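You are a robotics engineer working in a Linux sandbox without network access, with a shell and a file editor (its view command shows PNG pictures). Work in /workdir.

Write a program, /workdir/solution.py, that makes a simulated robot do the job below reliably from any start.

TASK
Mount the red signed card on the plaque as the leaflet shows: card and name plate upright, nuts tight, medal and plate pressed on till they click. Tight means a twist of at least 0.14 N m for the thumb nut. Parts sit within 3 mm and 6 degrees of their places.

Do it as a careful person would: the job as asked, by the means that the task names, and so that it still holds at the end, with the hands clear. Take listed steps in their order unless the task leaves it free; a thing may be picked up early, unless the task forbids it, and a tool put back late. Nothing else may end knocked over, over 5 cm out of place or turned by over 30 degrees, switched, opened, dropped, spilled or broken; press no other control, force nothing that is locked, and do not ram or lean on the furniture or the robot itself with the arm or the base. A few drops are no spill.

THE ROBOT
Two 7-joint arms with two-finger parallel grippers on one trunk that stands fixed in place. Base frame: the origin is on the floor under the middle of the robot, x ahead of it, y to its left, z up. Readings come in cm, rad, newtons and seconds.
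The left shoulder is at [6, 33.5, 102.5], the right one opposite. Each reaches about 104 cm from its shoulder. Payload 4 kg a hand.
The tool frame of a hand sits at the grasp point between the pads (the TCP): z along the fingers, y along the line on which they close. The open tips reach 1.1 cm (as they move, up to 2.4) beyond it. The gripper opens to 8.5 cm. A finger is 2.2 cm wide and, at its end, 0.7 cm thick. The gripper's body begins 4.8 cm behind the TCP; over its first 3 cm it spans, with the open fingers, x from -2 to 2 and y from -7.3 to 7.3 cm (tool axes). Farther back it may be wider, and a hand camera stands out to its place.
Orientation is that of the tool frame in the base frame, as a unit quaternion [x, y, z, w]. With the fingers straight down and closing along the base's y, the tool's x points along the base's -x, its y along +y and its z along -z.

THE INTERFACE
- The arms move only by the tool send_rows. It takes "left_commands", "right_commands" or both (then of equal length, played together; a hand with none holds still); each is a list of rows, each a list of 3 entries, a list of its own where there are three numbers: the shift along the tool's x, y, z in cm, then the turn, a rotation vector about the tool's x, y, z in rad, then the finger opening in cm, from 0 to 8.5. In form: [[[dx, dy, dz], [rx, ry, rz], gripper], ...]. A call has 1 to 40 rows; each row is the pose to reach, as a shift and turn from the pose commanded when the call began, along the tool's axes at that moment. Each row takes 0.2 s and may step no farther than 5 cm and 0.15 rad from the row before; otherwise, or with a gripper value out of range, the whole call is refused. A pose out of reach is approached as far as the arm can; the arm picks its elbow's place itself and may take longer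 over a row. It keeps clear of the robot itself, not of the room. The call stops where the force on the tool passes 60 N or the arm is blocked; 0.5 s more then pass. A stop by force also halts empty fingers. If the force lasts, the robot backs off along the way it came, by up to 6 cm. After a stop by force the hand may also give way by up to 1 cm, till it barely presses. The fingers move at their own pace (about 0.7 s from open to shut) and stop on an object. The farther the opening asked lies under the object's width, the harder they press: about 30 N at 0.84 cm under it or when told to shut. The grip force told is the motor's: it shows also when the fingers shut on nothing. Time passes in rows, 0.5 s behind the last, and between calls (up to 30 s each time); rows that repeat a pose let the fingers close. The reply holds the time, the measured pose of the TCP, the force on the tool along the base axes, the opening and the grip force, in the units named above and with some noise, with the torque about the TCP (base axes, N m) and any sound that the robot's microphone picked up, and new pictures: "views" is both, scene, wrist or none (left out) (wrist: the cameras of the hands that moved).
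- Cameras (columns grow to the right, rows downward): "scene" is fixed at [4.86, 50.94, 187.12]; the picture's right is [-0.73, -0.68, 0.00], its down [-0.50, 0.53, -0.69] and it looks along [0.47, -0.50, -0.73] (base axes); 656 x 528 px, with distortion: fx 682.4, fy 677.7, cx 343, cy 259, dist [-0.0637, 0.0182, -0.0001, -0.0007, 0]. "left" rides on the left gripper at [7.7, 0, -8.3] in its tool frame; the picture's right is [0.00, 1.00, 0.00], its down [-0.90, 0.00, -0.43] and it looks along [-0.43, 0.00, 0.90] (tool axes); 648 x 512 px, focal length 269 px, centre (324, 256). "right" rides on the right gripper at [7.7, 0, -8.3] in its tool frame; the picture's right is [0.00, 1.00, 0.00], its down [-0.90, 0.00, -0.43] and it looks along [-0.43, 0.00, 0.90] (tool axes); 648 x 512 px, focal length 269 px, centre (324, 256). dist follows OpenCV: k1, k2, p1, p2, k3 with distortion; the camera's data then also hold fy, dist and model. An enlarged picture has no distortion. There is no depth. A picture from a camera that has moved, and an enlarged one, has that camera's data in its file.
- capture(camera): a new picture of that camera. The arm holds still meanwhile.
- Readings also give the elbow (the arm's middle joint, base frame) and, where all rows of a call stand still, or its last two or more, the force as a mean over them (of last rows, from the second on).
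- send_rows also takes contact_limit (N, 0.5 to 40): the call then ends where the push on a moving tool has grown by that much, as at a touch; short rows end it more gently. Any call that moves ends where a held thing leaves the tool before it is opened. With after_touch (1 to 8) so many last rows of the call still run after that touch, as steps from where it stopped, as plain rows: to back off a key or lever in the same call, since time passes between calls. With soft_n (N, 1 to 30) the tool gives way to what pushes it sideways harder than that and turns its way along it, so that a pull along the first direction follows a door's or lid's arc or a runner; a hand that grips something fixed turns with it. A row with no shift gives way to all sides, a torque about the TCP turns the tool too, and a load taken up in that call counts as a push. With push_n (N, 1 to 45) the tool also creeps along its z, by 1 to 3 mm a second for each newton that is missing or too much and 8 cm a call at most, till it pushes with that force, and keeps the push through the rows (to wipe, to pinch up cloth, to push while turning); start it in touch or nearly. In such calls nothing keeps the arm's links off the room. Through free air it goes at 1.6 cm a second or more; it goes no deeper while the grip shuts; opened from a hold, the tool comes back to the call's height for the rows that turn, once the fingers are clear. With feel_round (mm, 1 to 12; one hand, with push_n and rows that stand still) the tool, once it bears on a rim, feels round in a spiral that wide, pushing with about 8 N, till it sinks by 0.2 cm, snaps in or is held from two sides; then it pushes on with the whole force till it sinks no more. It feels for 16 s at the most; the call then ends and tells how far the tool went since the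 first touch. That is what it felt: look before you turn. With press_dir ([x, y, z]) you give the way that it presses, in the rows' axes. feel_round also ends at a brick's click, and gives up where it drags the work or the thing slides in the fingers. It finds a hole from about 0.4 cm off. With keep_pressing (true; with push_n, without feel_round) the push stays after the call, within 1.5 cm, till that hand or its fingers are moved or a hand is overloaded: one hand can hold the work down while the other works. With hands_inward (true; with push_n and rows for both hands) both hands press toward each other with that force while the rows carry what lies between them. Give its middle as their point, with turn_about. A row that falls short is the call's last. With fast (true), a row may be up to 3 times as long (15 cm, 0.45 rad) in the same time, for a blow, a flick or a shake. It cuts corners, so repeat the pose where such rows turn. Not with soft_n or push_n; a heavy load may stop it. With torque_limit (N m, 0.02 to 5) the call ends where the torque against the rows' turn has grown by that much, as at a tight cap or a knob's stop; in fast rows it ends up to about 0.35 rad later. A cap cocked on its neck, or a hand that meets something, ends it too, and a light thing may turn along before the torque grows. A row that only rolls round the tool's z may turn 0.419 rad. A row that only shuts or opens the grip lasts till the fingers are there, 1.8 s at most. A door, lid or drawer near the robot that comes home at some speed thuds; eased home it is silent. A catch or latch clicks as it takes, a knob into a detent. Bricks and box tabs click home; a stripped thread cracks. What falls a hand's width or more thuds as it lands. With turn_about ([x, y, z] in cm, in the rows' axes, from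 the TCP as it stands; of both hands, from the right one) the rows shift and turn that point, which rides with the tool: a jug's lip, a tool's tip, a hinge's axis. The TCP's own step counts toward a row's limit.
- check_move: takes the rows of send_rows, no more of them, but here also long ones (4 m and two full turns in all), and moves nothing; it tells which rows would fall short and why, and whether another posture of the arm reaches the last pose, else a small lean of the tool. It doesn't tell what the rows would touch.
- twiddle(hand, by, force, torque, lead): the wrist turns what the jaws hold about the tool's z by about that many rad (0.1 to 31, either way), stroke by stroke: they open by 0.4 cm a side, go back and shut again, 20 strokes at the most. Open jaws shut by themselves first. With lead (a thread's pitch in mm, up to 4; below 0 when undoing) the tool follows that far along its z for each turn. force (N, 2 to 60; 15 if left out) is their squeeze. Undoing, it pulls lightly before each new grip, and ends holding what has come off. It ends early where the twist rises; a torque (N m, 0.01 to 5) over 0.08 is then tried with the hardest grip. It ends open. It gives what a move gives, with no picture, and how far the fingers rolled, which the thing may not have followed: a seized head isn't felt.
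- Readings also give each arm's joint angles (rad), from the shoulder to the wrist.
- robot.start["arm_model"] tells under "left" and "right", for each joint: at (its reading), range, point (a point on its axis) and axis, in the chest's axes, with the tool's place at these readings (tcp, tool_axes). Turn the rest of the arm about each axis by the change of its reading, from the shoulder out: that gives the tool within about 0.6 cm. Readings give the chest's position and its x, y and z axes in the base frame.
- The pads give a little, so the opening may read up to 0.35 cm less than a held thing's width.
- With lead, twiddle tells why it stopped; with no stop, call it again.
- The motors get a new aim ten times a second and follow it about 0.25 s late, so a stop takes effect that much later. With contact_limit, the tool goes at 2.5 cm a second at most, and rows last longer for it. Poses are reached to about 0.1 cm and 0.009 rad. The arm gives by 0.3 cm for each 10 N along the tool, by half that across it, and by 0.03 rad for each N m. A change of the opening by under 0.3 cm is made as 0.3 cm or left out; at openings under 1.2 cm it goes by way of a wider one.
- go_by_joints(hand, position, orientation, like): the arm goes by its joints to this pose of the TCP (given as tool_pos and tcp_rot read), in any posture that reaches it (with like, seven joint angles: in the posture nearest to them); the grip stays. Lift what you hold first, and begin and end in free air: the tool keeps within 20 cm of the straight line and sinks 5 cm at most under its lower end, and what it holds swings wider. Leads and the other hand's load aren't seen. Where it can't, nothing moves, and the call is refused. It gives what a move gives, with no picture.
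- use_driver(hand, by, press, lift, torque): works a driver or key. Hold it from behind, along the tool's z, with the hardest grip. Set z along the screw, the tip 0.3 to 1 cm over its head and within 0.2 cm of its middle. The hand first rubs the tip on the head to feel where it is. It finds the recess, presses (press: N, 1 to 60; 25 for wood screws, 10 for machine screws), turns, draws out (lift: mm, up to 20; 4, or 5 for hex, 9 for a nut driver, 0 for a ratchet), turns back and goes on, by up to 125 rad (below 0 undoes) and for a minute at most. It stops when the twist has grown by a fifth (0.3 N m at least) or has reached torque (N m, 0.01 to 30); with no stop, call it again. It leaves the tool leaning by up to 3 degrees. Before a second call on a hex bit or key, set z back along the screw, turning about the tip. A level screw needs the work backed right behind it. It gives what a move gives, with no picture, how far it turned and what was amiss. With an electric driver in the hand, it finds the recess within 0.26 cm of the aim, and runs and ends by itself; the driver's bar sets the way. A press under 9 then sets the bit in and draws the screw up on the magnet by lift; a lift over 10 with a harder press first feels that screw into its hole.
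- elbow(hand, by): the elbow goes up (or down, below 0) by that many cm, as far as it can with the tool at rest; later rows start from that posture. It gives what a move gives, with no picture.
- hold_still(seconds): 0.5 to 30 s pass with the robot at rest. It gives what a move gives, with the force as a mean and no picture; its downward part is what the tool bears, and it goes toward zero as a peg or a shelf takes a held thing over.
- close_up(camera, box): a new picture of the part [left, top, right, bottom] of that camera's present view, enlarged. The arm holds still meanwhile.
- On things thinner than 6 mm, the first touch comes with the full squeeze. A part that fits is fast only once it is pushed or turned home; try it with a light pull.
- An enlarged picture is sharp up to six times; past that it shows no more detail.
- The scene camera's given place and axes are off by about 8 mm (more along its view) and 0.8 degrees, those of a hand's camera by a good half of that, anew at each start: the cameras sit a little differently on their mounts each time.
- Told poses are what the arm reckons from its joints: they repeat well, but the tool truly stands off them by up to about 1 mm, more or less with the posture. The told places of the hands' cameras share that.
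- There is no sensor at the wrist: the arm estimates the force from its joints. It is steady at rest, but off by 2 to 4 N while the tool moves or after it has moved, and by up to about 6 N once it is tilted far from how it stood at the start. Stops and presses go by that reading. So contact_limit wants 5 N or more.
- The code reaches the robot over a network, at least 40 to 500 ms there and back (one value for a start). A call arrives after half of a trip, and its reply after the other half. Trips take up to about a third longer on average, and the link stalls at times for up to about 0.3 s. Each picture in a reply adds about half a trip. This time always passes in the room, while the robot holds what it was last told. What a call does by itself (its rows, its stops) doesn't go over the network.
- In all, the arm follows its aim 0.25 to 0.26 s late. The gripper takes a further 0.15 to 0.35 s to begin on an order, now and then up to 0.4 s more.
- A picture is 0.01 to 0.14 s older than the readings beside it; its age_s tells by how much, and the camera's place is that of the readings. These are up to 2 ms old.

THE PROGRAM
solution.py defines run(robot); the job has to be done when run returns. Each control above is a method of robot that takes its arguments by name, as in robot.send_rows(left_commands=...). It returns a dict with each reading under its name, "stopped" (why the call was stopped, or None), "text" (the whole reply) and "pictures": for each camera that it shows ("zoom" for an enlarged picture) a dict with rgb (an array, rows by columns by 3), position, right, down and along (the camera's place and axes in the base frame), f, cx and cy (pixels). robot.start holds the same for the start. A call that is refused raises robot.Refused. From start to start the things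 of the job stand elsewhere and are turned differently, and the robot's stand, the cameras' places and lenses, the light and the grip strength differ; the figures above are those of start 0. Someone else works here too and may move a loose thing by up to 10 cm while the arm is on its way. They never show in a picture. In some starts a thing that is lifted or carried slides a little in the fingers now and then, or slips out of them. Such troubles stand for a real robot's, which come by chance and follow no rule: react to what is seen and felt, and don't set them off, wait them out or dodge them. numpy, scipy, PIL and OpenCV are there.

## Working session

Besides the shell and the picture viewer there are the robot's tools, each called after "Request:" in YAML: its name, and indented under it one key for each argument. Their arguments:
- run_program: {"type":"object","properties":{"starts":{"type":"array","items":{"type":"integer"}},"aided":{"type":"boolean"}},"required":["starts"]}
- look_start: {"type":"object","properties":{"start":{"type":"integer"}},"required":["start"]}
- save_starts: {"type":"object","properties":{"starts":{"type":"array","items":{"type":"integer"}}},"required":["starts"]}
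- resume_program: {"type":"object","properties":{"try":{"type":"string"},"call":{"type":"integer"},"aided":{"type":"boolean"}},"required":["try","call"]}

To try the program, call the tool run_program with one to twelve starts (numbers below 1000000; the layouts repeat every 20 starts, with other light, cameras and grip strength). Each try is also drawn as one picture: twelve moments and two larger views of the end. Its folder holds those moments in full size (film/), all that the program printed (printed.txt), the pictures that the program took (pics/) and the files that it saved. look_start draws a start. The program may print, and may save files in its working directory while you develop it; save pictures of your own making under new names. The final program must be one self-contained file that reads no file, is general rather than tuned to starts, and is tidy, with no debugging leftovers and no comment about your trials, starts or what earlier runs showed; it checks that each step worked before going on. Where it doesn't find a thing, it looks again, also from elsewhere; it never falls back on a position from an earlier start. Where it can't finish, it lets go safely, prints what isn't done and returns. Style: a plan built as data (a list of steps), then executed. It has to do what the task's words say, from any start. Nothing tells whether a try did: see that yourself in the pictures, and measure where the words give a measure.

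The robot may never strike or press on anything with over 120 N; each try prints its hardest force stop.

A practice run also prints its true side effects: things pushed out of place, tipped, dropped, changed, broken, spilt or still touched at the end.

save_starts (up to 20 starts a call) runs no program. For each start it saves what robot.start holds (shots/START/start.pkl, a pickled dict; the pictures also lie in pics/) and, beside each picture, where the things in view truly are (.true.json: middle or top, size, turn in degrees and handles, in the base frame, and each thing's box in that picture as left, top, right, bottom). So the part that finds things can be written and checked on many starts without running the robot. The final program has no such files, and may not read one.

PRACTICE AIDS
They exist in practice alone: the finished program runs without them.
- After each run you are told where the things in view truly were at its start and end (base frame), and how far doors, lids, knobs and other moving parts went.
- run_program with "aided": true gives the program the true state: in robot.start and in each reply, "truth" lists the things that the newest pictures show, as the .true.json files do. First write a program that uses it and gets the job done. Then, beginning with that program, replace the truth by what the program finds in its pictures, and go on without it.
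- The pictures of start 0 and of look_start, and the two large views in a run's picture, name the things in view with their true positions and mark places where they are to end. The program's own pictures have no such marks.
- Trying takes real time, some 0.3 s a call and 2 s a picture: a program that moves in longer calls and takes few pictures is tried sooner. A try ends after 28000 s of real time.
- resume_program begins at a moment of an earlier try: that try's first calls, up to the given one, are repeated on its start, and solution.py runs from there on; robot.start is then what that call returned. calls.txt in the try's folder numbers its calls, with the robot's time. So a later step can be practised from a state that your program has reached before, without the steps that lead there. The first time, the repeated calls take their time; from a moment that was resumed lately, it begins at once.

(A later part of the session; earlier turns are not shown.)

```bash
cd /workdir && ls && wc -l src/*.py dev/*.py && cat dev/log.py
```

```text
__pycache__
build.py
core.py
data
dev
lib0.py
pics
resume.sh
runs
shots
solution.py
src
start0
tmp
   116 src/10_base.py
   282 src/20_arm.py
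   142 src/30_shapes.py
   102 src/35_kinds.py
    90 src/40_fit.py
   171 src/50_find.py
   229 src/60_bench.py
   209 src/70_eyes.py
   244 src/80_grasps.py
   190 src/90_hands.py
   190 src/95_job.py
    54 dev/collect.py
    22 dev/exp1.py
    19 dev/exp2.py
    40 dev/log.py
    16 dev/reach.py
  2116 total
import os,pickle,time,traceback
_LOG=open('log.txt','w'); _S={'n':0,'clock':0}
def _f(x):
    if isinstance(x,np.ndarray) and x.shape==(4,4): return '[%.2f %.2f %.2f|%.1f° t%.1f°]'%(*x[:3,3],np.degrees(heading(x)),np.degrees(np.arccos(np.clip(x[2,2],-1,1))))
    if isinstance(x,np.ndarray): return '['+' '.join('%.3f'%v for v in x.ravel())+']'
    if isinstance(x,(float,np.floating)): return '%.2f'%x
    return str(x)
def dbg(*a): print('%4.0f #%d'%(_S['clock'],_S['n']),*map(_f,a),file=_LOG,flush=True)
def dpic(tag,views,*pairs):
    os.makedirs('dbg',exist_ok=True)
    pickle.dump(dict(views=[dict(png=cv2.imencode('.png',v.rgb)[1],f=v.focal,c=v.middle,tool=v.tool,camera=v.camera,opening=v.opening) for v in views],pairs=[(k,p) for k,p in pairs]),open('dbg/%04d_%s.pkl'%(_S['n'],tag.replace(' ','_')),'wb'))
def _shared(robot): return {'robot':robot,**{k:v for k,v in globals().items() if isinstance(v,(Kind,Shape)) or (isinstance(v,type) and v.__module__==Job.__module__)}}
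def checkpoint(job,step):
    index=[s is step for s in PLAN].index(True); dbg('STEP',index,step.title)
    ids={id(v):k for k,v in _shared(job.motion.arms[0].robot).items()}
    class P(pickle.Pickler):
        def persistent_id(s,o): return ids.get(id(o))
    with open('state_%d_%d.pkl'%(index,_S['n']),'wb') as f: P(f).dump(job)
def _resume(robot,path):
    index,_S['n']=map(int,path[:-4].split('_')[-2:]); names=_shared(robot)
    class U(pickle.Unpickler):
        def persistent_load(s,k): return names[k]
    return U(open(path,'rb')).load(),index
class _Spy:
    def __init__(s,robot): s._r=robot; s.start=robot.start; s.Refused=robot.Refused
    def __getattr__(s,name):
        def call(**k):
            try: r=getattr(s._r,name)(**k)
            except s.Refused as e: dbg('REFUSED',name,e); raise
            _S['n']+=1; _S['clock']=r.get('clock',_S['clock'])
            odd=[l for l in r['text'].splitlines() if any(w in l for w in('reach','sound','hear','click','thud','crack','left the','stopped','slid','slip','first touch'))]
            if odd: dbg('   >',name,' | '.join(odd).split('; the commanded pose')[0].replace('the force on the tool changed by as much as was asked','TOUCH')[:200],*[l for l in odd[1:] if 'stopped' not in l])
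            return r
        return call
_run=run
def run(robot):
    t=time.time()
    try: _run(_Spy(robot))
    except Exception: dbg(traceback.format_exc()); print(traceback.format_exc()[-400:])
    dbg('END real',time.time()-t,'cpu',time.process_time())
```

```bash
cd /workdir && cat src/10_base.py src/20_arm.py
```

```text
"""Mount the red signed card on the walnut plaque, in the order of the leaflet.

Lengths are in cm, angles in rad, forces in N. Poses are 4x4 matrices in the base frame. A part's
own frame has its origin in the middle of its top face, x along its reading direction and z out of
that face.
"""
import heapq
from dataclasses import dataclass, field, replace
from functools import lru_cache
from itertools import islice, product

import cv2
import numpy as np
from scipy.linalg import block_diag, null_space
from scipy.ndimage import gaussian_filter1d
from scipy.optimize import least_squares, linprog
from scipy.spatial.transform import Rotation

UP = np.array([0.0, 0.0, 1.0])


class Setback(Exception):
    """An attempt went wrong in a way that looking and trying again may mend."""


# ---------------------------------------------------------------------------------------------
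# Poses
# ---------------------------------------------------------------------------------------------

def shift(x=0.0, y=0.0, z=0.0):
    pose = np.eye(4)
    pose[:3, 3] = x, y, z
    return pose


def turn(x=0.0, y=0.0, z=0.0):
    pose = np.eye(4)
    pose[:3, :3] = cv2.Rodrigues(np.array([x, y, z], float))[0]
    return pose


def inverse(pose):
    undone = np.eye(4)
    undone[:3, :3], undone[:3, 3] = pose[:3, :3].T, -pose[:3, 3] @ pose[:3, :3]
    return undone


def apply(pose, points):
    return np.asarray(points, float) @ pose[:3, :3].T + pose[:3, 3]


def placed(pose, position):
    """The pose with its orientation kept and another position."""
    moved = pose.copy()
    moved[:3, 3] = position
    return moved


def rotvec(pose):
    return Rotation.from_matrix(pose[:3, :3]).as_rotvec()


def nudge(change):
    """Pose made of a shift (the first three numbers) and a turn (the last three)."""
    return shift(*change[:3]) @ turn(*change[3:6])


def between(start, end, share):
    step = inverse(start) @ end
    return start @ nudge(share * np.r_[step[:3, 3], rotvec(step)])


def apart(one, other):
    """The distance and the angle between two poses."""
    step = inverse(one) @ other
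    return np.linalg.norm(step[:3, 3]), np.linalg.norm(rotvec(step))


def heading(pose):
    return np.arctan2(pose[1, 0], pose[0, 0])


def tilt(pose):
    """Angle between the pose's z axis and the vertical, either way up."""
    return np.arccos(min(1.0, abs(pose[2, 2])))


def unit(vectors):
    vectors = np.asarray(vectors, float)
    return vectors / np.maximum(np.linalg.norm(vectors, axis=-1, keepdims=True), 1e-9)


def wrap(angle):
    return (angle + np.pi) % (2 * np.pi) - np.pi


def swing(source, target):
    """The shortest turn that takes one direction to another."""
    axis = np.cross(source, target)
    return turn(*unit(axis) * np.arctan2(np.linalg.norm(axis), np.dot(source, target)))


def off_line(start, through, point):
    """How far a point lies off the line through two others."""
    return np.linalg.norm(np.cross(unit(through - start), point - start))


def pointing_down(position, camera_side):
    """Tool pose with the fingers straight down and the camera towards the given heading."""
    return shift(*position) @ turn(z=camera_side) @ turn(x=np.pi)


def corners(xs, ys, zs):
    return np.array(list(product(xs, ys, zs)), float)


# ---------------------------------------------------------------------------------------------
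# The hand's shape, its camera and the arm
# ---------------------------------------------------------------------------------------------

MAX_OPENING = 8.5
WRIST_ROLL_LIMIT = 2.85
WAITING_PLACE = (21.0, 0.0, 17.0)    # of a hand, from its shoulder


def tip_reach(opening):
    """How far the fingertips stand beyond the TCP; they swing on a parallel linkage."""
    return np.sqrt(5.715 ** 2 - (opening / 2 - 0.58) ** 2) - 3.28


def hand_blocks(opening):
    """Fingers, links, palm, body and camera: each block by two rectangles (xs, ys, z), tool frame."""
    gap, tip = opening / 2, tip_reach(opening)
    finger = [(((-1.1, 1.1), (gap, gap + 0.75), tip), ((-1.1, 1.1), (gap, gap + 1.35), tip - 1.6)),
              (((-1.1, 1.1), (gap, gap + 1.35), tip - 1.6), ((-1.1, 1.1), (gap, gap + 1.35), tip - 3.9)),
              (((-1.9, 1.9), (gap + 0.1, gap + 3.3), tip - 3.9), ((-2, 2), (gap + 0.1, gap + 3.3), tip - 5.4)),
              (((-2, 2), (gap + 0.1, gap + 3.3), tip - 5.4), ((-2, 2), (0.7, 7.3), -7.8))]
    mirrored = [[(xs, (-ys[0], -ys[1]), z) for xs, ys, z in block] for block in finger]
    boxes = [((-3.6, 3.6), (-3.6, 3.6), -6.3, -7.8), ((-4, 4), (-4, 4), -7.8, -28),
             ((6, 10.2), (-1.6, 1.6), -8.2, -12.5), ((0, 8.3), (-4.7, 4.7), -13.5, -17.5),
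             ((-6, 0), (-2, 2), -8.5, -13.5)]
    return finger + mirrored + [((xs, ys, front), (xs, ys, back)) for xs, ys, front, back in boxes]


@lru_cache(maxsize=64)
def hand_points(opening):
    """Points all over the hand, and the room each should keep: more the farther from the tips."""
    points = []
    for block in hand_blocks(opening):
        grids = [corners(np.linspace(*xs, 4), np.linspace(*ys, 3), (z,)) for xs, ys, z in block]
        points += [*np.linspace(*grids, 4)]
    points = np.vstack(points)
    return points, np.minimum(0.06 + 0.06 * (tip_reach(opening) - points[:, 2]), 1.0)


class View:
    """One picture of a hand's camera, with the pose of the tool when it was taken."""

    def __init__(self, picture, tool, mount, opening):
        self.rgb = np.ascontiguousarray(picture["rgb"])
        self.smooth = cv2.GaussianBlur(self.rgb.astype(np.float32), (0, 0), 0.7)
        self.focal = picture["f"]
        self.middle = np.array([picture["cx"], picture["cy"]])
        self.size = np.array(self.rgb.shape[1::-1])
        self.tool, self.camera, self.opening = tool, tool @ mount, opening
        self.eye = self.camera[:3, 3]
        self.open_to_view = np.ones(self.rgb.shape[:2], np.uint8)
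        for block in hand_blocks(opening)[:9]:
            hull = np.vstack([corners(xs, ys, (z,)) for xs, ys, z in block])
            outline = np.clip(self.project(apply(tool, hull)), -2e4, 2e4).astype(np.int32)
            cv2.fillConvexPoly(self.open_to_view, cv2.convexHull(outline), 0)

    def project(self, points):
        local = (np.asarray(points, float) - self.eye) @ self.camera[:3, :3]
        return self.focal * local[..., :2] / np.maximum(local[..., 2:], 0.1) + self.middle

    def rays(self, pixels):
        flat = (np.asarray(pixels, float) - self.middle) / self.focal
        local = np.concatenate([flat, np.ones(flat.shape[:-1] + (1,))], -1)
        return unit(local @ self.camera[:3, :3].T)

    def holds(self, pixels):
        return np.all((pixels >= 1) & (pixels < self.size - 2), -1)

    def shows(self, pixels):
        """Which pixels lie in the picture and are not covered by the hand."""
        index = np.clip(pixels, 0, self.size - 1).astype(int)
        return self.holds(pixels) & (self.open_to_view[index[..., 1], index[..., 0]] > 0)

    def flatten(self, plane, shape, scale):
        """The picture as laid on a plane, and where it is valid.

        Columns run along the plane's x and rows along its y, `scale` pixels to the cm; the
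        plane's origin is in the middle.
        """
        steps = plane[:3, :2] / scale
        origin = plane[:3, 3] - steps @ (np.array(shape) - 1) / 2 - self.eye
        lens = np.array([[self.focal, 0, self.middle[0]], [0, self.focal, self.middle[1]], [0, 0, 1]])
        warp = lens @ self.camera[:3, :3].T @ np.c_[steps, origin]
        shrink = self.focal / np.linalg.norm(plane[:3, 3] - self.eye) / scale
        source = cv2.GaussianBlur(self.rgb, (0, 0), 0.4 * shrink) if shrink > 1.5 else self.rgb
        flags = cv2.WARP_INVERSE_MAP | cv2.INTER_LINEAR
        image = cv2.warpPerspective(source, warp, shape, flags=flags, borderMode=cv2.BORDER_REPLICATE)
        valid = cv2.warpPerspective(self.open_to_view, warp, shape, flags=cv2.WARP_INVERSE_MAP)
        columns, rows = np.meshgrid(np.arange(shape[0]), np.arange(shape[1]))
        ahead = warp[2, 0] * columns + warp[2, 1] * rows + warp[2, 2] > 0
        return image, (valid > 0) & ahead


def on_plane(plane, shape, scale, pixels):
    """Base-frame points of pixels in a picture made by View.flatten."""
    flat = (np.asarray(pixels, float) - (np.array(shape) - 1) / 2) / scale
    return plane[:3, 3] + flat @ plane[:3, :2].T


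class Arm:
    """One arm: its readings, its reach, its moves and its camera.

    measured: the tool's pose as last read; every move lands a little off at random
    pose: the pose last commanded, kept true by the readings at rest; `doubt` is its variance
        in units of one reading's
    holding, held, width: the thing between its fingers, its pose in the tool frame and its width there
    clicks: how many clicks have been heard during its moves
    failures: tool poses at which something went wrong
    """

    def __init__(self, robot, name):
        self.robot, self.name = robot, name
        self.pose, self.doubt, self.moved = np.eye(4), 1.0, False
        self.read(robot.start)
        self.grip = MAX_OPENING
        self.holding, self.held, self.width = None, None, 0.0
        self.clicks, self.failures = 0, []
        model = robot.start["arm_model"][name]
        chest = np.eye(4)
        chest[:3, :3] = np.transpose(robot.start["chest axes"])
        chest[:3, 3] = robot.start["chest position"]
        self.shoulder, elbow, wrist, tcp = apply(chest, [*model["point"][1:6:2], model["tcp"]])
        self.upper, self.fore, self.hand = np.linalg.norm(
            np.diff([self.shoulder, elbow, wrist, tcp], axis=0), axis=1)
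        self.side = np.sign(self.shoulder[1])
        self.lens = robot.start["pictures"][name]
        camera = placed(np.eye(4), self.lens["position"])
        camera[:3, :3] = Rotation.from_matrix(
            np.c_[self.lens["right"], self.lens["down"], self.lens["along"]]).as_matrix()
        self.mount = inverse(self.measured) @ camera

    def read(self, reply, crept=False):
        self.measured = shift(*reply[f"{self.name}_tool_pos"])
        self.measured[:3, :3] = Rotation.from_quat(reply[f"{self.name}_tcp_rot"]).as_matrix()
        distance, angle = apart(self.pose, self.measured)
        if crept or reply.get("stopped") or distance > 0.3 or angle > 0.02:
            self.pose, self.doubt = self.measured, 4.0
        self.joints = np.array(reply[f"{self.name}_joint angles"])
        self.opening = reply[f"{self.name}_opening"]
        self.squeeze = reply[f"{self.name}_grasp_force"]
        self.force = np.array(reply[f"{self.name}_wrist_force"])
        self.elbow = np.array(reply[f"{self.name}_elbow"])
        return reply

    @property
    def position(self):
        return self.measured[:3, 3]

    @property
    def roll(self):
        """Clockwise turn of the wrist from the middle of its range."""
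        return self.side * self.joints[6]

    @property
    def is_wound(self):
        """Whether the first and third joints have turned far against each other, as they may with the upper arm upright."""
        return abs(self.joints[2]) > 1.0

    def links(self, pose):
        """With the elbow up: the vectors from the shoulder to the elbow and to the wrist."""
        span = pose[:3, 3] - self.hand * pose[:3, 2] - self.shoulder
        length = np.linalg.norm(span)
        along = span / length
        run = min(self.upper, (length ** 2 + self.upper ** 2 - self.fore ** 2) / (2 * length))
        return along * run + unit(UP - along * along[2]) * np.sqrt(self.upper ** 2 - run ** 2), span

    def posture(self, pose):
        """With the elbow up: reach to spare (cm), the wrist's bend and the wrist's roll."""
        elbow, span = self.links(pose)
        length = np.linalg.norm(span)
        spare = min(self.upper + self.fore - length, length - 26.0)
        forearm = pose[:3, :3].T @ unit(span - elbow)
        return spare, np.arccos(np.clip(forearm[2], -1, 1)), -np.arctan2(forearm[1], forearm[0])

    def is_hemmed_in(self, pose):
        """Whether the wrist would come too near the chest or the other arm where that waits."""
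        x, y, _ = pose[:3, 3] - self.hand * pose[:3, 2] - self.shoulder * [1, -1, 1]
        return x < 11.0 or np.hypot(max(0.0, x - WAITING_PLACE[0]), y) < 20.0

    def within_reach(self, pose, margin=3.5):
        """The pose drawn towards the shoulder as far as the arm's length demands."""
        inward = unit((self.shoulder - pose[:3, 3]) * [1, 1, 0])
        for _ in range(80):
            if np.linalg.norm(self.links(pose)[1]) < self.upper + self.fore - margin:
                break
            pose = shift(*0.5 * inward) @ pose
        return pose

    def rolled_to(self, pose, roll):
        """The pose turned about its own z so that the wrist has the given roll."""
        return pose @ turn(z=roll - self.posture(pose)[2])

    def line(self, start, goal, step=4.5):
        """Poses along a straight line, turning the way round that the wrist's range allows."""
        first, last = self.posture(start)[2], self.posture(goal)[2]
        if np.allclose(start, self.pose):
            first = self.roll + wrap(first - self.roll)
        lean = rotvec(swing(start[:3, 2], goal[:3, 2]))
        span = goal[:3, 3] - start[:3, 3]

        def at(share):
            pose = placed(turn(*lean * share) @ start, start[:3, 3] + span * share)
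            return self.rolled_to(pose, first + (last - first) * share)

        count = int(np.ceil(max(np.linalg.norm(span) / step, np.hypot(np.linalg.norm(lean), last - first) / 0.12, 1)))
        return [at(index / count) for index in range(1, count + 1)]

    def call(self, control, goal=None, **arguments):
        """Use one of the robot's controls, which commands the tool to `goal` if that is known."""
        try:
            reply = getattr(self.robot, control)(**arguments)
        except self.robot.Refused as refusal:
            raise Setback(f"the {self.name} arm refused: {refusal}") from refusal
        if goal is not None:
            self.pose, self.moved = goal, True
        self.clicks += any(line.startswith("heard") and ("snap" in line or "click" in line)
                           for line in reply["text"].splitlines())
        return self.read(reply, "push_n" in arguments)

    def send(self, path, opening, **options):
        """Send base-frame poses as the rows of one call; tell whether they ran without a stop."""
        rows = [[step[:3, 3].tolist(), rotvec(step).tolist(), float(opening)] for step in inverse(self.pose) @ path]
        self.grip = opening
        return not self.call("send_rows", path[-1], **{f"{self.name}_commands": rows}, **options)["stopped"]

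    def follow(self, path, opening=None, **options):
        """Go through base-frame poses in steps that a row can take; tell whether that ran without a stop."""
        for _ in range(12):
            rows = []
            for start, end in zip([self.pose, *path], path):
                count = int(np.ceil(max(*np.divide(apart(start, end), (4.6, 0.135)), 1)))
                rows += [between(start, end, index / count) for index in range(1, count + 1)]
            if not self.send(rows[:20], self.grip if opening is None else opening, **options):
                break
            if not (path := rows[20:]):
                return True
        return False

    def move(self, goal, opening=None, step=4.5, **options):
        return self.follow(self.line(self.pose, goal, step), opening, **options)

    def unwind(self, goal):
        """Go to an upright pose in free air by the joints, ending with the elbow up."""
        elbow, span = self.links(goal)
        _, bend, roll = self.posture(goal)
        like = [-self.side * np.arctan2(span[1], span[0]),
                np.arctan2(elbow @ unit(span * [1, 1, 0]), elbow[2]), 0.0,
                np.arccos(unit(elbow) @ unit(span - elbow)), 0.0, bend, self.side * roll]
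        self.call("go_by_joints", goal, hand=self.name, position=goal[:3, 3].tolist(), like=np.array(like).tolist(),
                  orientation=Rotation.from_matrix(goal[:3, :3]).as_quat().tolist())

    def raise_elbow(self):
        sag = self.shoulder[2] + self.links(self.pose)[0][2] - self.elbow[2]
        if sag > 4.0:
            self.call("elbow", hand=self.name, by=float(sag))

    def fingers(self, opening):
        self.send([self.pose], opening)

    def grips(self):
        return self.squeeze > 5.0

    def rest(self):
        """Let the arm come to rest in free air, and weigh its reading into the commanded pose."""
        self.call("hold_still", seconds=0.5)
        if self.moved:
            gain = (self.doubt + 0.15) / (self.doubt + 1.15)
            self.pose, self.doubt, self.moved = between(self.pose, self.measured, gain), gain, False

    def look(self, points):
        """Come to rest and take an enlarged picture that just holds the given points."""
        self.rest()
        whole = View(self.lens, self.measured, self.mount, self.opening)
        pixels = np.clip(whole.project(points), 0, whole.size)
        low, high = pixels.min(0), pixels.max(0)
        size = whole.size * np.clip(((high - low) / whole.size).max(), 1 / 6, 1)
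        low = np.clip((low + high - size) / 2, 0, whole.size - size)
        box = [int(value) for value in (*low, *(low + size))]
        picture = self.robot.close_up(camera=self.name, box=box)["pictures"]["zoom"]
        return View(picture, self.measured, self.mount, self.opening)
```

```bash
cd /workdir && cat src/30_shapes.py src/35_kinds.py src/40_fit.py
```

```text
# ---------------------------------------------------------------------------------------------
# The shapes of the things on the table
# ---------------------------------------------------------------------------------------------

LIGHT, DARK, ANY = 1, -1, 0


def oblong(width, height, x=0.0, y=0.0):
    return np.array([[-1, -1], [1, -1], [1, 1], [-1, 1]]) * [width / 2, height / 2] + [x, y]


def disc(radius, x=0.0, y=0.0, sides=24):
    """A regular polygon whose flats stand at the given radius."""
    angles = (np.arange(sides) + 0.5) * 2 * np.pi / sides
    return np.c_[np.cos(angles), np.sin(angles)] * radius / np.cos(np.pi / sides) + [x, y]


def at_height(outline, height):
    return np.c_[outline, np.full(len(outline), height)]


class Shape:
    """A thing made of upright convex prisms, with marks drawn on its faces.

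    solids: (outline, bottom, top, tone against the background or None if its edges do not show)
    marks: (outline, height, tone of the inside against the outside)
    """

    def __init__(self, solids, marks=(), spacing=0.2):
        self.solids, self.marks, self.spacing = solids, marks, spacing
        self.faces, self.opaque, lines = [], [], []
        for outline, bottom, top, tone in solids:
            low, high = at_height(outline, bottom), at_height(outline, top)
            normals = np.vstack([unit(np.cross(np.roll(low, -1, 0) - low, UP)), UP, -UP])
            self.faces.append((normals, np.sum(normals * np.vstack([low, high[0], low[0]]), 1)))
            if tone is not None:
                self.opaque.append(self.faces[-1])
                ends = np.vstack([np.roll(low, -1, 0), np.roll(high, -1, 0), high])
                lines += [(start, end, tone, False) for start, end in zip(np.vstack([low, high, low]), ends)]
        for outline, height, tone in marks:
            ring = at_height(outline, height)
            lines += [(start, end, tone, True) for start, end in zip(ring, np.roll(ring, -1, 0))]
        samples = []
        for start, end, tone, drawn in lines:
            count = max(1, round(np.linalg.norm(end - start) / spacing))
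            samples += [(start + (end - start) * (index + 0.5) / count, unit(end - start), tone, drawn)
                        for index in range(count)]
        self.points, self.tangents, self.tones, self.drawn = map(np.array, zip(*samples))
        self.hull = np.vstack([at_height(outline, z) for outline, *heights, _ in solids for z in heights])
        self.radius = np.linalg.norm(self.hull[:, :2], axis=1).max()
        self.low, self.high = self.hull.min(0), self.hull.max(0)

    @lru_cache(maxsize=None)
    def box(self, margin=0.0, count=2):
        """A grid of points through the shape's bounding box, widened by a margin."""
        return corners(*np.linspace(self.low - margin, self.high + margin, count).T)

    @lru_cache(maxsize=None)
    def filling(self):
        """Points close together all through the shape."""
        counts = np.ceil((self.high - self.low) / 0.4).astype(int) + 1
        points = corners(*map(np.linspace, self.low, self.high, counts))
        return points[self.distance(points) < 0.01]

    @staticmethod
    def meets(points, rays, solids):
        """How far along each ray from its point it first meets one of the solids."""
        first = np.full(len(points), np.inf)
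        for normals, offsets in solids:
            slopes = rays @ normals.T
            crossings = (offsets - points @ normals.T) / np.where(abs(slopes) < 1e-9, 1e-9, slopes)
            enter = np.where(slopes <= -1e-9, crossings, -np.inf).max(1)
            leave = np.where(slopes > -1e-9, crossings, np.inf).min(1)
            first = np.where(enter < leave, np.minimum(first, enter), first)
        return first

    def depth(self, eye, points):
        """How far behind each point the sight line through it first meets the shape."""
        return self.meets(points, unit(points - eye), self.opaque or self.faces)

    def distance(self, points):
        """About how far each point lies outside the shape."""
        return np.min([(points @ normals.T - offsets).max(1) for normals, offsets in self.faces], 0)

    def edges(self, eye):
        """Contours and marks seen from the eye: indices, directions across them, tone on that side."""
        across = unit(np.cross(self.tangents, self.points - eye))
        one, other = (self.depth(eye, self.points + side * across) for side in (0.002, -0.002))
        seen = abs(np.minimum(one, other)) < 0.12
        contour = np.maximum(one, other) > 0.3
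        tones = self.tones * np.where(self.drawn | (one < other), 1, -1)
        chosen = np.flatnonzero(seen & (self.drawn | contour))
        return chosen, across[chosen], tones[chosen]


HOLES = [(x, y) for x in (-2.3, 2.3) for y in (-5.7, 5.7)]
FRAME_X, STUD_HEIGHT = -4.0, 2.5
STUDS = [(FRAME_X + x, y) for x, y in HOLES]
MEDAL_HOLE, PLATE_SLOT = (5.0, 3.6), (5.0, -3.6)
HALF_BALL = np.array([(-1.005 * u, 0.58 * (1 - u ** 2)) for u in np.linspace(-1, 1, 13)[:-1]])
FOOTBALL = np.vstack([HALF_BALL, -HALF_BALL])

PLAQUE = Shape([(oblong(18, 16), -2.2, 0, DARK)]
               + [(disc(0.3, *stud, sides=16), 0, STUD_HEIGHT - 0.06, ANY) for stud in STUDS],
               [(oblong(1.1, 1.1, *MEDAL_HOLE), 0, DARK), (oblong(3.3, 0.9, *PLATE_SLOT), 0, DARK)], 0.25)
BED = Shape([(oblong(7, 13.2), -1.2, -0.4, ANY)]
            + [(oblong(7, 2.08, 0, y), -0.5, 0, ANY) for y in (-5.56, 5.56)]
            + [(oblong(0.25, 1.7, x, y), -0.5, 0, ANY) for x in (-3.375, 3.375) for y in (-3.75, 3.75)],
            [(disc(0.35, *hole, sides=16), 0, ANY) for hole in HOLES]
            + [(np.array([(-3.2, y), (3.2, y)]), 0, ANY) for y in (-4.52, 4.52)])
CARD = Shape([(oblong(6.35, 8.89), -0.3, 0, None)],
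             [(oblong(6.35, 8.89), 0, LIGHT), (oblong(5.84, 5.58, 0, 1.395), 0, DARK)])
COVER = Shape([(oblong(0.16, 13.04, x), -0.52, -0.08, LIGHT) for x in (-3.37, 3.37)]
              + [(oblong(6.9, 0.16, 0, y), -0.52, -0.08, LIGHT) for y in (-6.44, 6.44)]
              + [(disc(0.51, *hole, sides=16), -0.52, -0.08, LIGHT) for hole in HOLES]
              + [(oblong(7, 13.2), -0.6, 0, None)],
              [(disc(0.35, *hole, sides=16), -0.08, DARK) for hole in HOLES])
NUT = Shape([(disc(1.02, sides=12), -1.0, 0, ANY), (disc(0.65), -1.4, -0.9, ANY)],
            [(disc(0.33), 0, DARK), (disc(0.33)[::-1], -1.4, DARK), (disc(0.65), -1.4, ANY)], 0.1)
MEDAL = Shape([(disc(1.8, sides=36), -0.76, -0.15, ANY), (oblong(1.0, 1.0), -1.5, -0.7, ANY),
               (disc(1.68, sides=36), -0.2, 0, ANY)],
              [(disc(1.27, sides=64), 0, LIGHT), (disc(1.2, sides=64), 0, DARK), (FOOTBALL, 0, ANY)], 0.15)
PLATE = Shape([(oblong(5.4, 2.6), -0.78, -0.08, ANY), (oblong(5.24, 2.44), -0.8, 0, ANY),
               (oblong(3.2, 0.8), -1.5, -0.7, ANY)],
              [(oblong(4.2, 0.36, 0, 0.44), 0, DARK), (oblong(3.04, 0.34, 0, -0.51), 0, DARK),
               (oblong(5.32, 2.52), -0.04, ANY)], 0.1)
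LONG_LINE_ENDS = [corners(np.linspace(side * 1.65, side * 2.1, 12), np.linspace(0.33, 0.6, 6), (0,))
                  for side in (-1, 1)]
FRAME_RAILS, CARD_RAILS = [(x, 2.4) for x in (-5.2, 5.2)], [(x, 4.0) for x in (-5.2, 5.2)]
RAIL_HEIGHT = 1.2
FRAME_REST = Shape([(oblong(20, 19), -0.8, 0, ANY)]
                   + [(oblong(4.8, 1.2, x, y + gap), 0, RAIL_HEIGHT, None) for x, y in FRAME_RAILS for gap in (-3, 3)],
                   spacing=0.4)
CARD_REST = Shape([(oblong(20, 19), -0.8, 0, ANY), (oblong(1.9, 1.9, -5.0, -5.6), 0, 1.1, None),
                   (oblong(4.0, 1.8, 4.8, -5.6), 0, 1.1, None)]
                  + [(oblong(4.8, 1.2, x, y + gap), 0, RAIL_HEIGHT, None) for x, y in CARD_RAILS for gap in (-2.5, 2.5)],
                  spacing=0.4)
LEAFLET = Shape([(oblong(42, 29.7, 0, 14.85), -17, 0, None)], [(oblong(42, 29.7, 0, 14.85), 0, LIGHT)], 0.5)
LEAFLET_FOOT = Shape([(oblong(42, 3, 0, 1.5), -0.1, 0, None)], [(oblong(42, 3, 0, 1.5), 0, LIGHT)], 0.5)
LEAFLET_SLOPE = 1.10


@dataclass(frozen=True, eq=False)
class Grip:
    """A place at which the pads can hold a thing.

    frame: in the thing's frame, where the pads bear, with x along the closing line and z towards the hand
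    waist, bite: how deep that lies, and how far past it the tips may go
    span: how far to either side it may lie instead
    pitches: by how many 24ths of a half turn the hand may lean either way about the closing line
    """
    frame: np.ndarray
    width: float
    waist: float
    bite: float
    span: float = 0.0
    pitches: int = 5
    cost: float = 0.0


@dataclass(frozen=True, eq=False)
class Kind:
    """What is known of a kind of thing before it is seen.

    paint: (colour, outline, hole in that outline or None, weight) for telling it from other things
    height: how far above the table its top face usually lies
    sure: the score from which a fit of its shape is believed
    alike: in how many turns about its z it looks and fits the same
    lies: turns by which it may lie otherwise than face up
    squeeze: how far under its width the fingers are sent
    """
    name: str
    shape: Shape
    paint: tuple = ()
    height: float = 0.0
    sure: float = 0.0
    alike: int = 1
    lies: tuple = ()
    grips: tuple = ()
    squeeze: float = 0.85

    @property
    def is_broad(self):
        return self.shape.radius > 4.0


def across(angle, width, waist, bite, y=0.0, **more):
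    """A grip from above, with the closing line at an angle to the thing's x."""
    return Grip(shift(0, y, -waist) @ turn(z=angle), width, waist, bite, **more)


def by_the_faces(shape):
    """Grips on the faces of a flat thing at either long edge, for when it stands leaning."""
    return tuple(Grip(shift(side * (shape.high[0] - 0.6), 0, shape.low[2] / 2) @ turn(y=side * np.pi / 2),
                      -shape.low[2], 0.6, 0.5, span=0.45 * shape.high[1], pitches=3, cost=3.0) for side in (-1, 1))


def tipped(angles, ways):
    return tuple(turn(angle * np.cos(way), angle * np.sin(way))
                 for angle in angles for way in np.arange(ways) * 2 * np.pi / ways)


def card_paint(colour):
    return (colour, oblong(5.8, 3.6, 0, 2.3), None, 1), ("white", oblong(6, 2.6, 0, -3), None, 1)


def rest_paint(*load):
    return ("grey", oblong(19.5, 18.5), None, 1), ("grey", oblong(24, 23), oblong(21.5, 20.5), -1), *load


plaque = Kind("plaque", PLAQUE,
              (("walnut", oblong(18, 16), None, 1), ("walnut", oblong(22, 20), oblong(20, 18), -0.5)),
              height=2.2, sure=0.24)
leaflet = Kind("leaflet", LEAFLET, sure=0.3)
leaflet_foot = Kind("foot of the leaflet", LEAFLET_FOOT,
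                    (("white", oblong(42, 1.2, 0, 0.7), None, 1), ("white", oblong(47, 3.5), oblong(43, 3.5, 0, 1.3), -1)))
frame_rest = Kind("rest of bed and cover", FRAME_REST, rest_paint(("black", oblong(6, 12, 5.2, 2.4), None, 1)),
                  height=0.8, sure=0.3)
card_rest = Kind("rest of the cards", CARD_REST,
                 rest_paint(("white", oblong(16, 2.6, 0, 1), None, 1), ("blue", oblong(16, 4, 0, 6), None, 2)),
                 height=0.8, sure=0.3)
other_card = Kind("blue card", CARD, card_paint("blue"), height=2.3, sure=0.42)
bed = Kind("card bed", BED, (("black", oblong(7, 13.2), None, 1), ("black", oblong(11, 17), oblong(9, 15), -0.8)),
           height=3.2, sure=0.38, alike=2, lies=tipped([0.3], 4) + tipped([0.7], 4)[1::2],
           grips=(across(0, 7.0, 0.8, 0.3, span=5.4),
                  *(across(np.pi / 2, 2.08, 0.18, 0.17, y, span=0.9, pitches=0, cost=3.0) for y in (-5.56, 5.56))))
card = Kind("red card", CARD, card_paint("red"), height=2.3, sure=0.45, lies=tipped([0.3, 0.7], 4),
            grips=(across(0, 6.35, 0.15, 0.25, span=3.3), *by_the_faces(CARD)), squeeze=0.42)
cover = Kind("cover", COVER, (("line", oblong(7.0, 13.2), oblong(6.4, 12.6), 1),),
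             height=2.6, sure=0.34, alike=2, lies=tipped([0.3], 4) + tipped([0.7], 4)[1::2],
             grips=(across(0, 7.0, 0.3, 0.22, span=5.4), *by_the_faces(COVER)))
nut = Kind("thumb nut", NUT, (("yellow", disc(0.95), disc(0.35), 1), ("yellow", disc(2.3), disc(1.5), -1)),
           height=1.6, sure=0.48, alike=12,
           lies=tuple(lie @ shift(z=0.5) for lie in (*tipped([0.8], 8), *tipped([np.pi / 2], 16), turn(x=np.pi))),
           grips=tuple(across(step * np.pi / 6, 2.06, 0.5, 0.5, pitches=24) for step in range(6)))
medal = Kind("medal", MEDAL,
             (("green", disc(1.5), disc(0.9), 1), ("red", FOOTBALL, None, 1), ("green", disc(2.8), disc(2.1), -1)),
             height=1.9, sure=0.42, alike=2, lies=tipped([0.45], 6),
             grips=tuple(across(step * np.pi / 12, 3.6, 0.45, 0.28) for step in range(12)))
plate = Kind("name plate", PLATE, (("yellow", oblong(5.2, 2.3), None, 1), ("yellow", oblong(8, 5.2), oblong(6.2, 3.4), -1)),
             height=1.9, sure=0.38, lies=tipped([0.3, 0.65], 2) + (turn(y=0.45), turn(y=-0.45)),
             grips=(across(0, 5.4, 0.4, 0.33), across(np.pi / 2, 2.6, 0.4, 0.33, span=2.1)))


# ---------------------------------------------------------------------------------------------
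# Fitting a shape to the edges in pictures
# ---------------------------------------------------------------------------------------------

def find_edges(shape, pose, view, reach, hidden_by=()):
    """Search across each visible edge of the shape, up to `reach` cm to either side.

    Gives the edge points (in the shape's frame), the directions searched, how far along them an
    edge was found, and how clear it is (0 to 1).
    """
    chosen, across, tones = shape.edges(apply(inverse(pose), view.eye))
    points = apply(pose, shape.points[chosen])
    across, along = across @ pose[:3, :3].T, shape.tangents[chosen] @ pose[:3, :3].T
    seen = view.shows(view.project(points + reach * across)) & view.shows(view.project(points - reach * across))
    for other, other_pose in hidden_by:
        local = inverse(other_pose)
        seen &= other.depth(apply(local, view.eye), apply(local, points)) > -0.1
    chosen, points, across, along, tones = (array[seen] for array in (chosen, points, across, along, tones))
    if not len(chosen):
        return np.zeros((0, 3)), np.zeros((0, 3)), np.zeros(0), np.zeros(0)

    pixel = np.linalg.norm(points - view.eye, axis=1).mean() / view.focal
    step = max(0.6 * pixel, reach / 24)
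    offsets = np.arange(-int(reach / step) - 6, int(reach / step) + 7) * step
    profiles = 0
    for slide in (-0.3, 0.0, 0.3):
        spots = (points + slide * shape.spacing * along)[:, None] + offsets[:, None] * across[:, None]
        profiles += cv2.remap(view.smooth, view.project(spots).astype(np.float32), None, cv2.INTER_LINEAR)
    slopes = gaussian_filter1d(profiles, 1.3, axis=1, order=1) / (profiles.mean((1, 2), keepdims=True) + 90)
    strength = np.linalg.norm(slopes, axis=2) * (slopes.sum(2) * tones[:, None] >= 0)
    before, here, after = strength[:, 3:-5], strength[:, 4:-4], strength[:, 5:-3]
    clarity = here / (here + 0.02) * (here >= before) * (here > after)
    best = np.arange(len(here)), np.argmax(clarity * np.exp(-0.4 * (offsets[4:-4] / reach) ** 2), axis=1)
    fraction = (after - before)[best] / np.maximum(2 * (2 * here - before - after)[best], 1e-9)
    return shape.points[chosen], across, offsets[4:-4][best[1]] + step * np.clip(fraction, -1, 1), clarity[best]


@dataclass
class Fit:
    """A fitted pose, and how well the pictures bear it out (0 to 1)."""
    pose: np.ndarray
    score: float


FREE = (1.0, 1.0, 1.0, 0.3, 0.3, 0.3)
LEVEL = (1.0, 1.0, 1.0, 0.0005, 0.0005, 0.3)
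SLIDING = (1.0, 1.0, 0.002, 0.0005, 0.0005, 0.3)
HELD_FIRMLY = (0.05, 0.03, 0.01, 0.01, 0.006, 0.01)
HELD_LOOSELY = (0.5, 0.03, 0.5, 0.01, 0.3, 0.01)
FIXED = (1e-4,) * 6
FINE = (0.15, 0.1, 0.06, 0.05, 0.05)
DISCORD = 0.025


def discords(pose, views):
    """The ways in which views can disagree about a thing's place that no other place would settle."""
    sights = [unit(pose[:3, 3] - view.eye) for view in views]
    ways = null_space(np.vstack([block_diag(*sights), np.tile(np.eye(3), len(views))]), 1e-6)
    return np.split(ways, len(views))


def fit(shape, pose, views, reaches, play=FREE, axes=None, hidden_by=()):
    """Move the pose onto the edges in the views, searching less and less far.

    `play` tells how freely it may shift along and turn about the given axes (the base frame's).
    The cameras stand a little off their told places, so the views need not agree exactly.
    """
    frame, ways = placed(np.eye(4) if axes is None else axes, pose[:3, 3]), discords(pose, views)
    stiffness = np.diag((0.05 / np.r_[play, np.full(ways[0].shape[1], DISCORD)]) ** 2)
    held, change, score = inverse(frame) @ pose, np.zeros(len(stiffness)), 0.0
    for reach in reaches:
        found = [find_edges(shape, shift(*way @ change[6:]) @ pose, view, reach, hidden_by)
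                 for view, way in zip(views, ways)]
        points, across, offsets, clarity = map(np.concatenate, zip(*found))
        if len(points) < 12:
            return Fit(pose, 0.0)
        across = across @ frame[:3, :3]
        levers = np.c_[across, np.cross((apply(pose, points) - pose[:3, 3]) @ frame[:3, :3], across),
                       np.vstack([edges[1] @ way for edges, way in zip(found, ways)])]
        step = np.zeros(len(change))
        for slack in (1.0, 0.6, 0.4, 0.3, 0.3):
            weights = clarity ** 2 / (1 + ((offsets - levers @ step) / (slack * reach)) ** 2) ** 2
            step = np.linalg.solve(levers.T * weights @ levers + stiffness,
                                   levers.T * weights @ offsets - stiffness @ change)
        change += step
        pose = frame @ nudge(change) @ held
        score = np.mean(clarity * np.exp(-((offsets - levers @ step) / (0.6 * reach)) ** 2))
    return Fit(pose, score)
```

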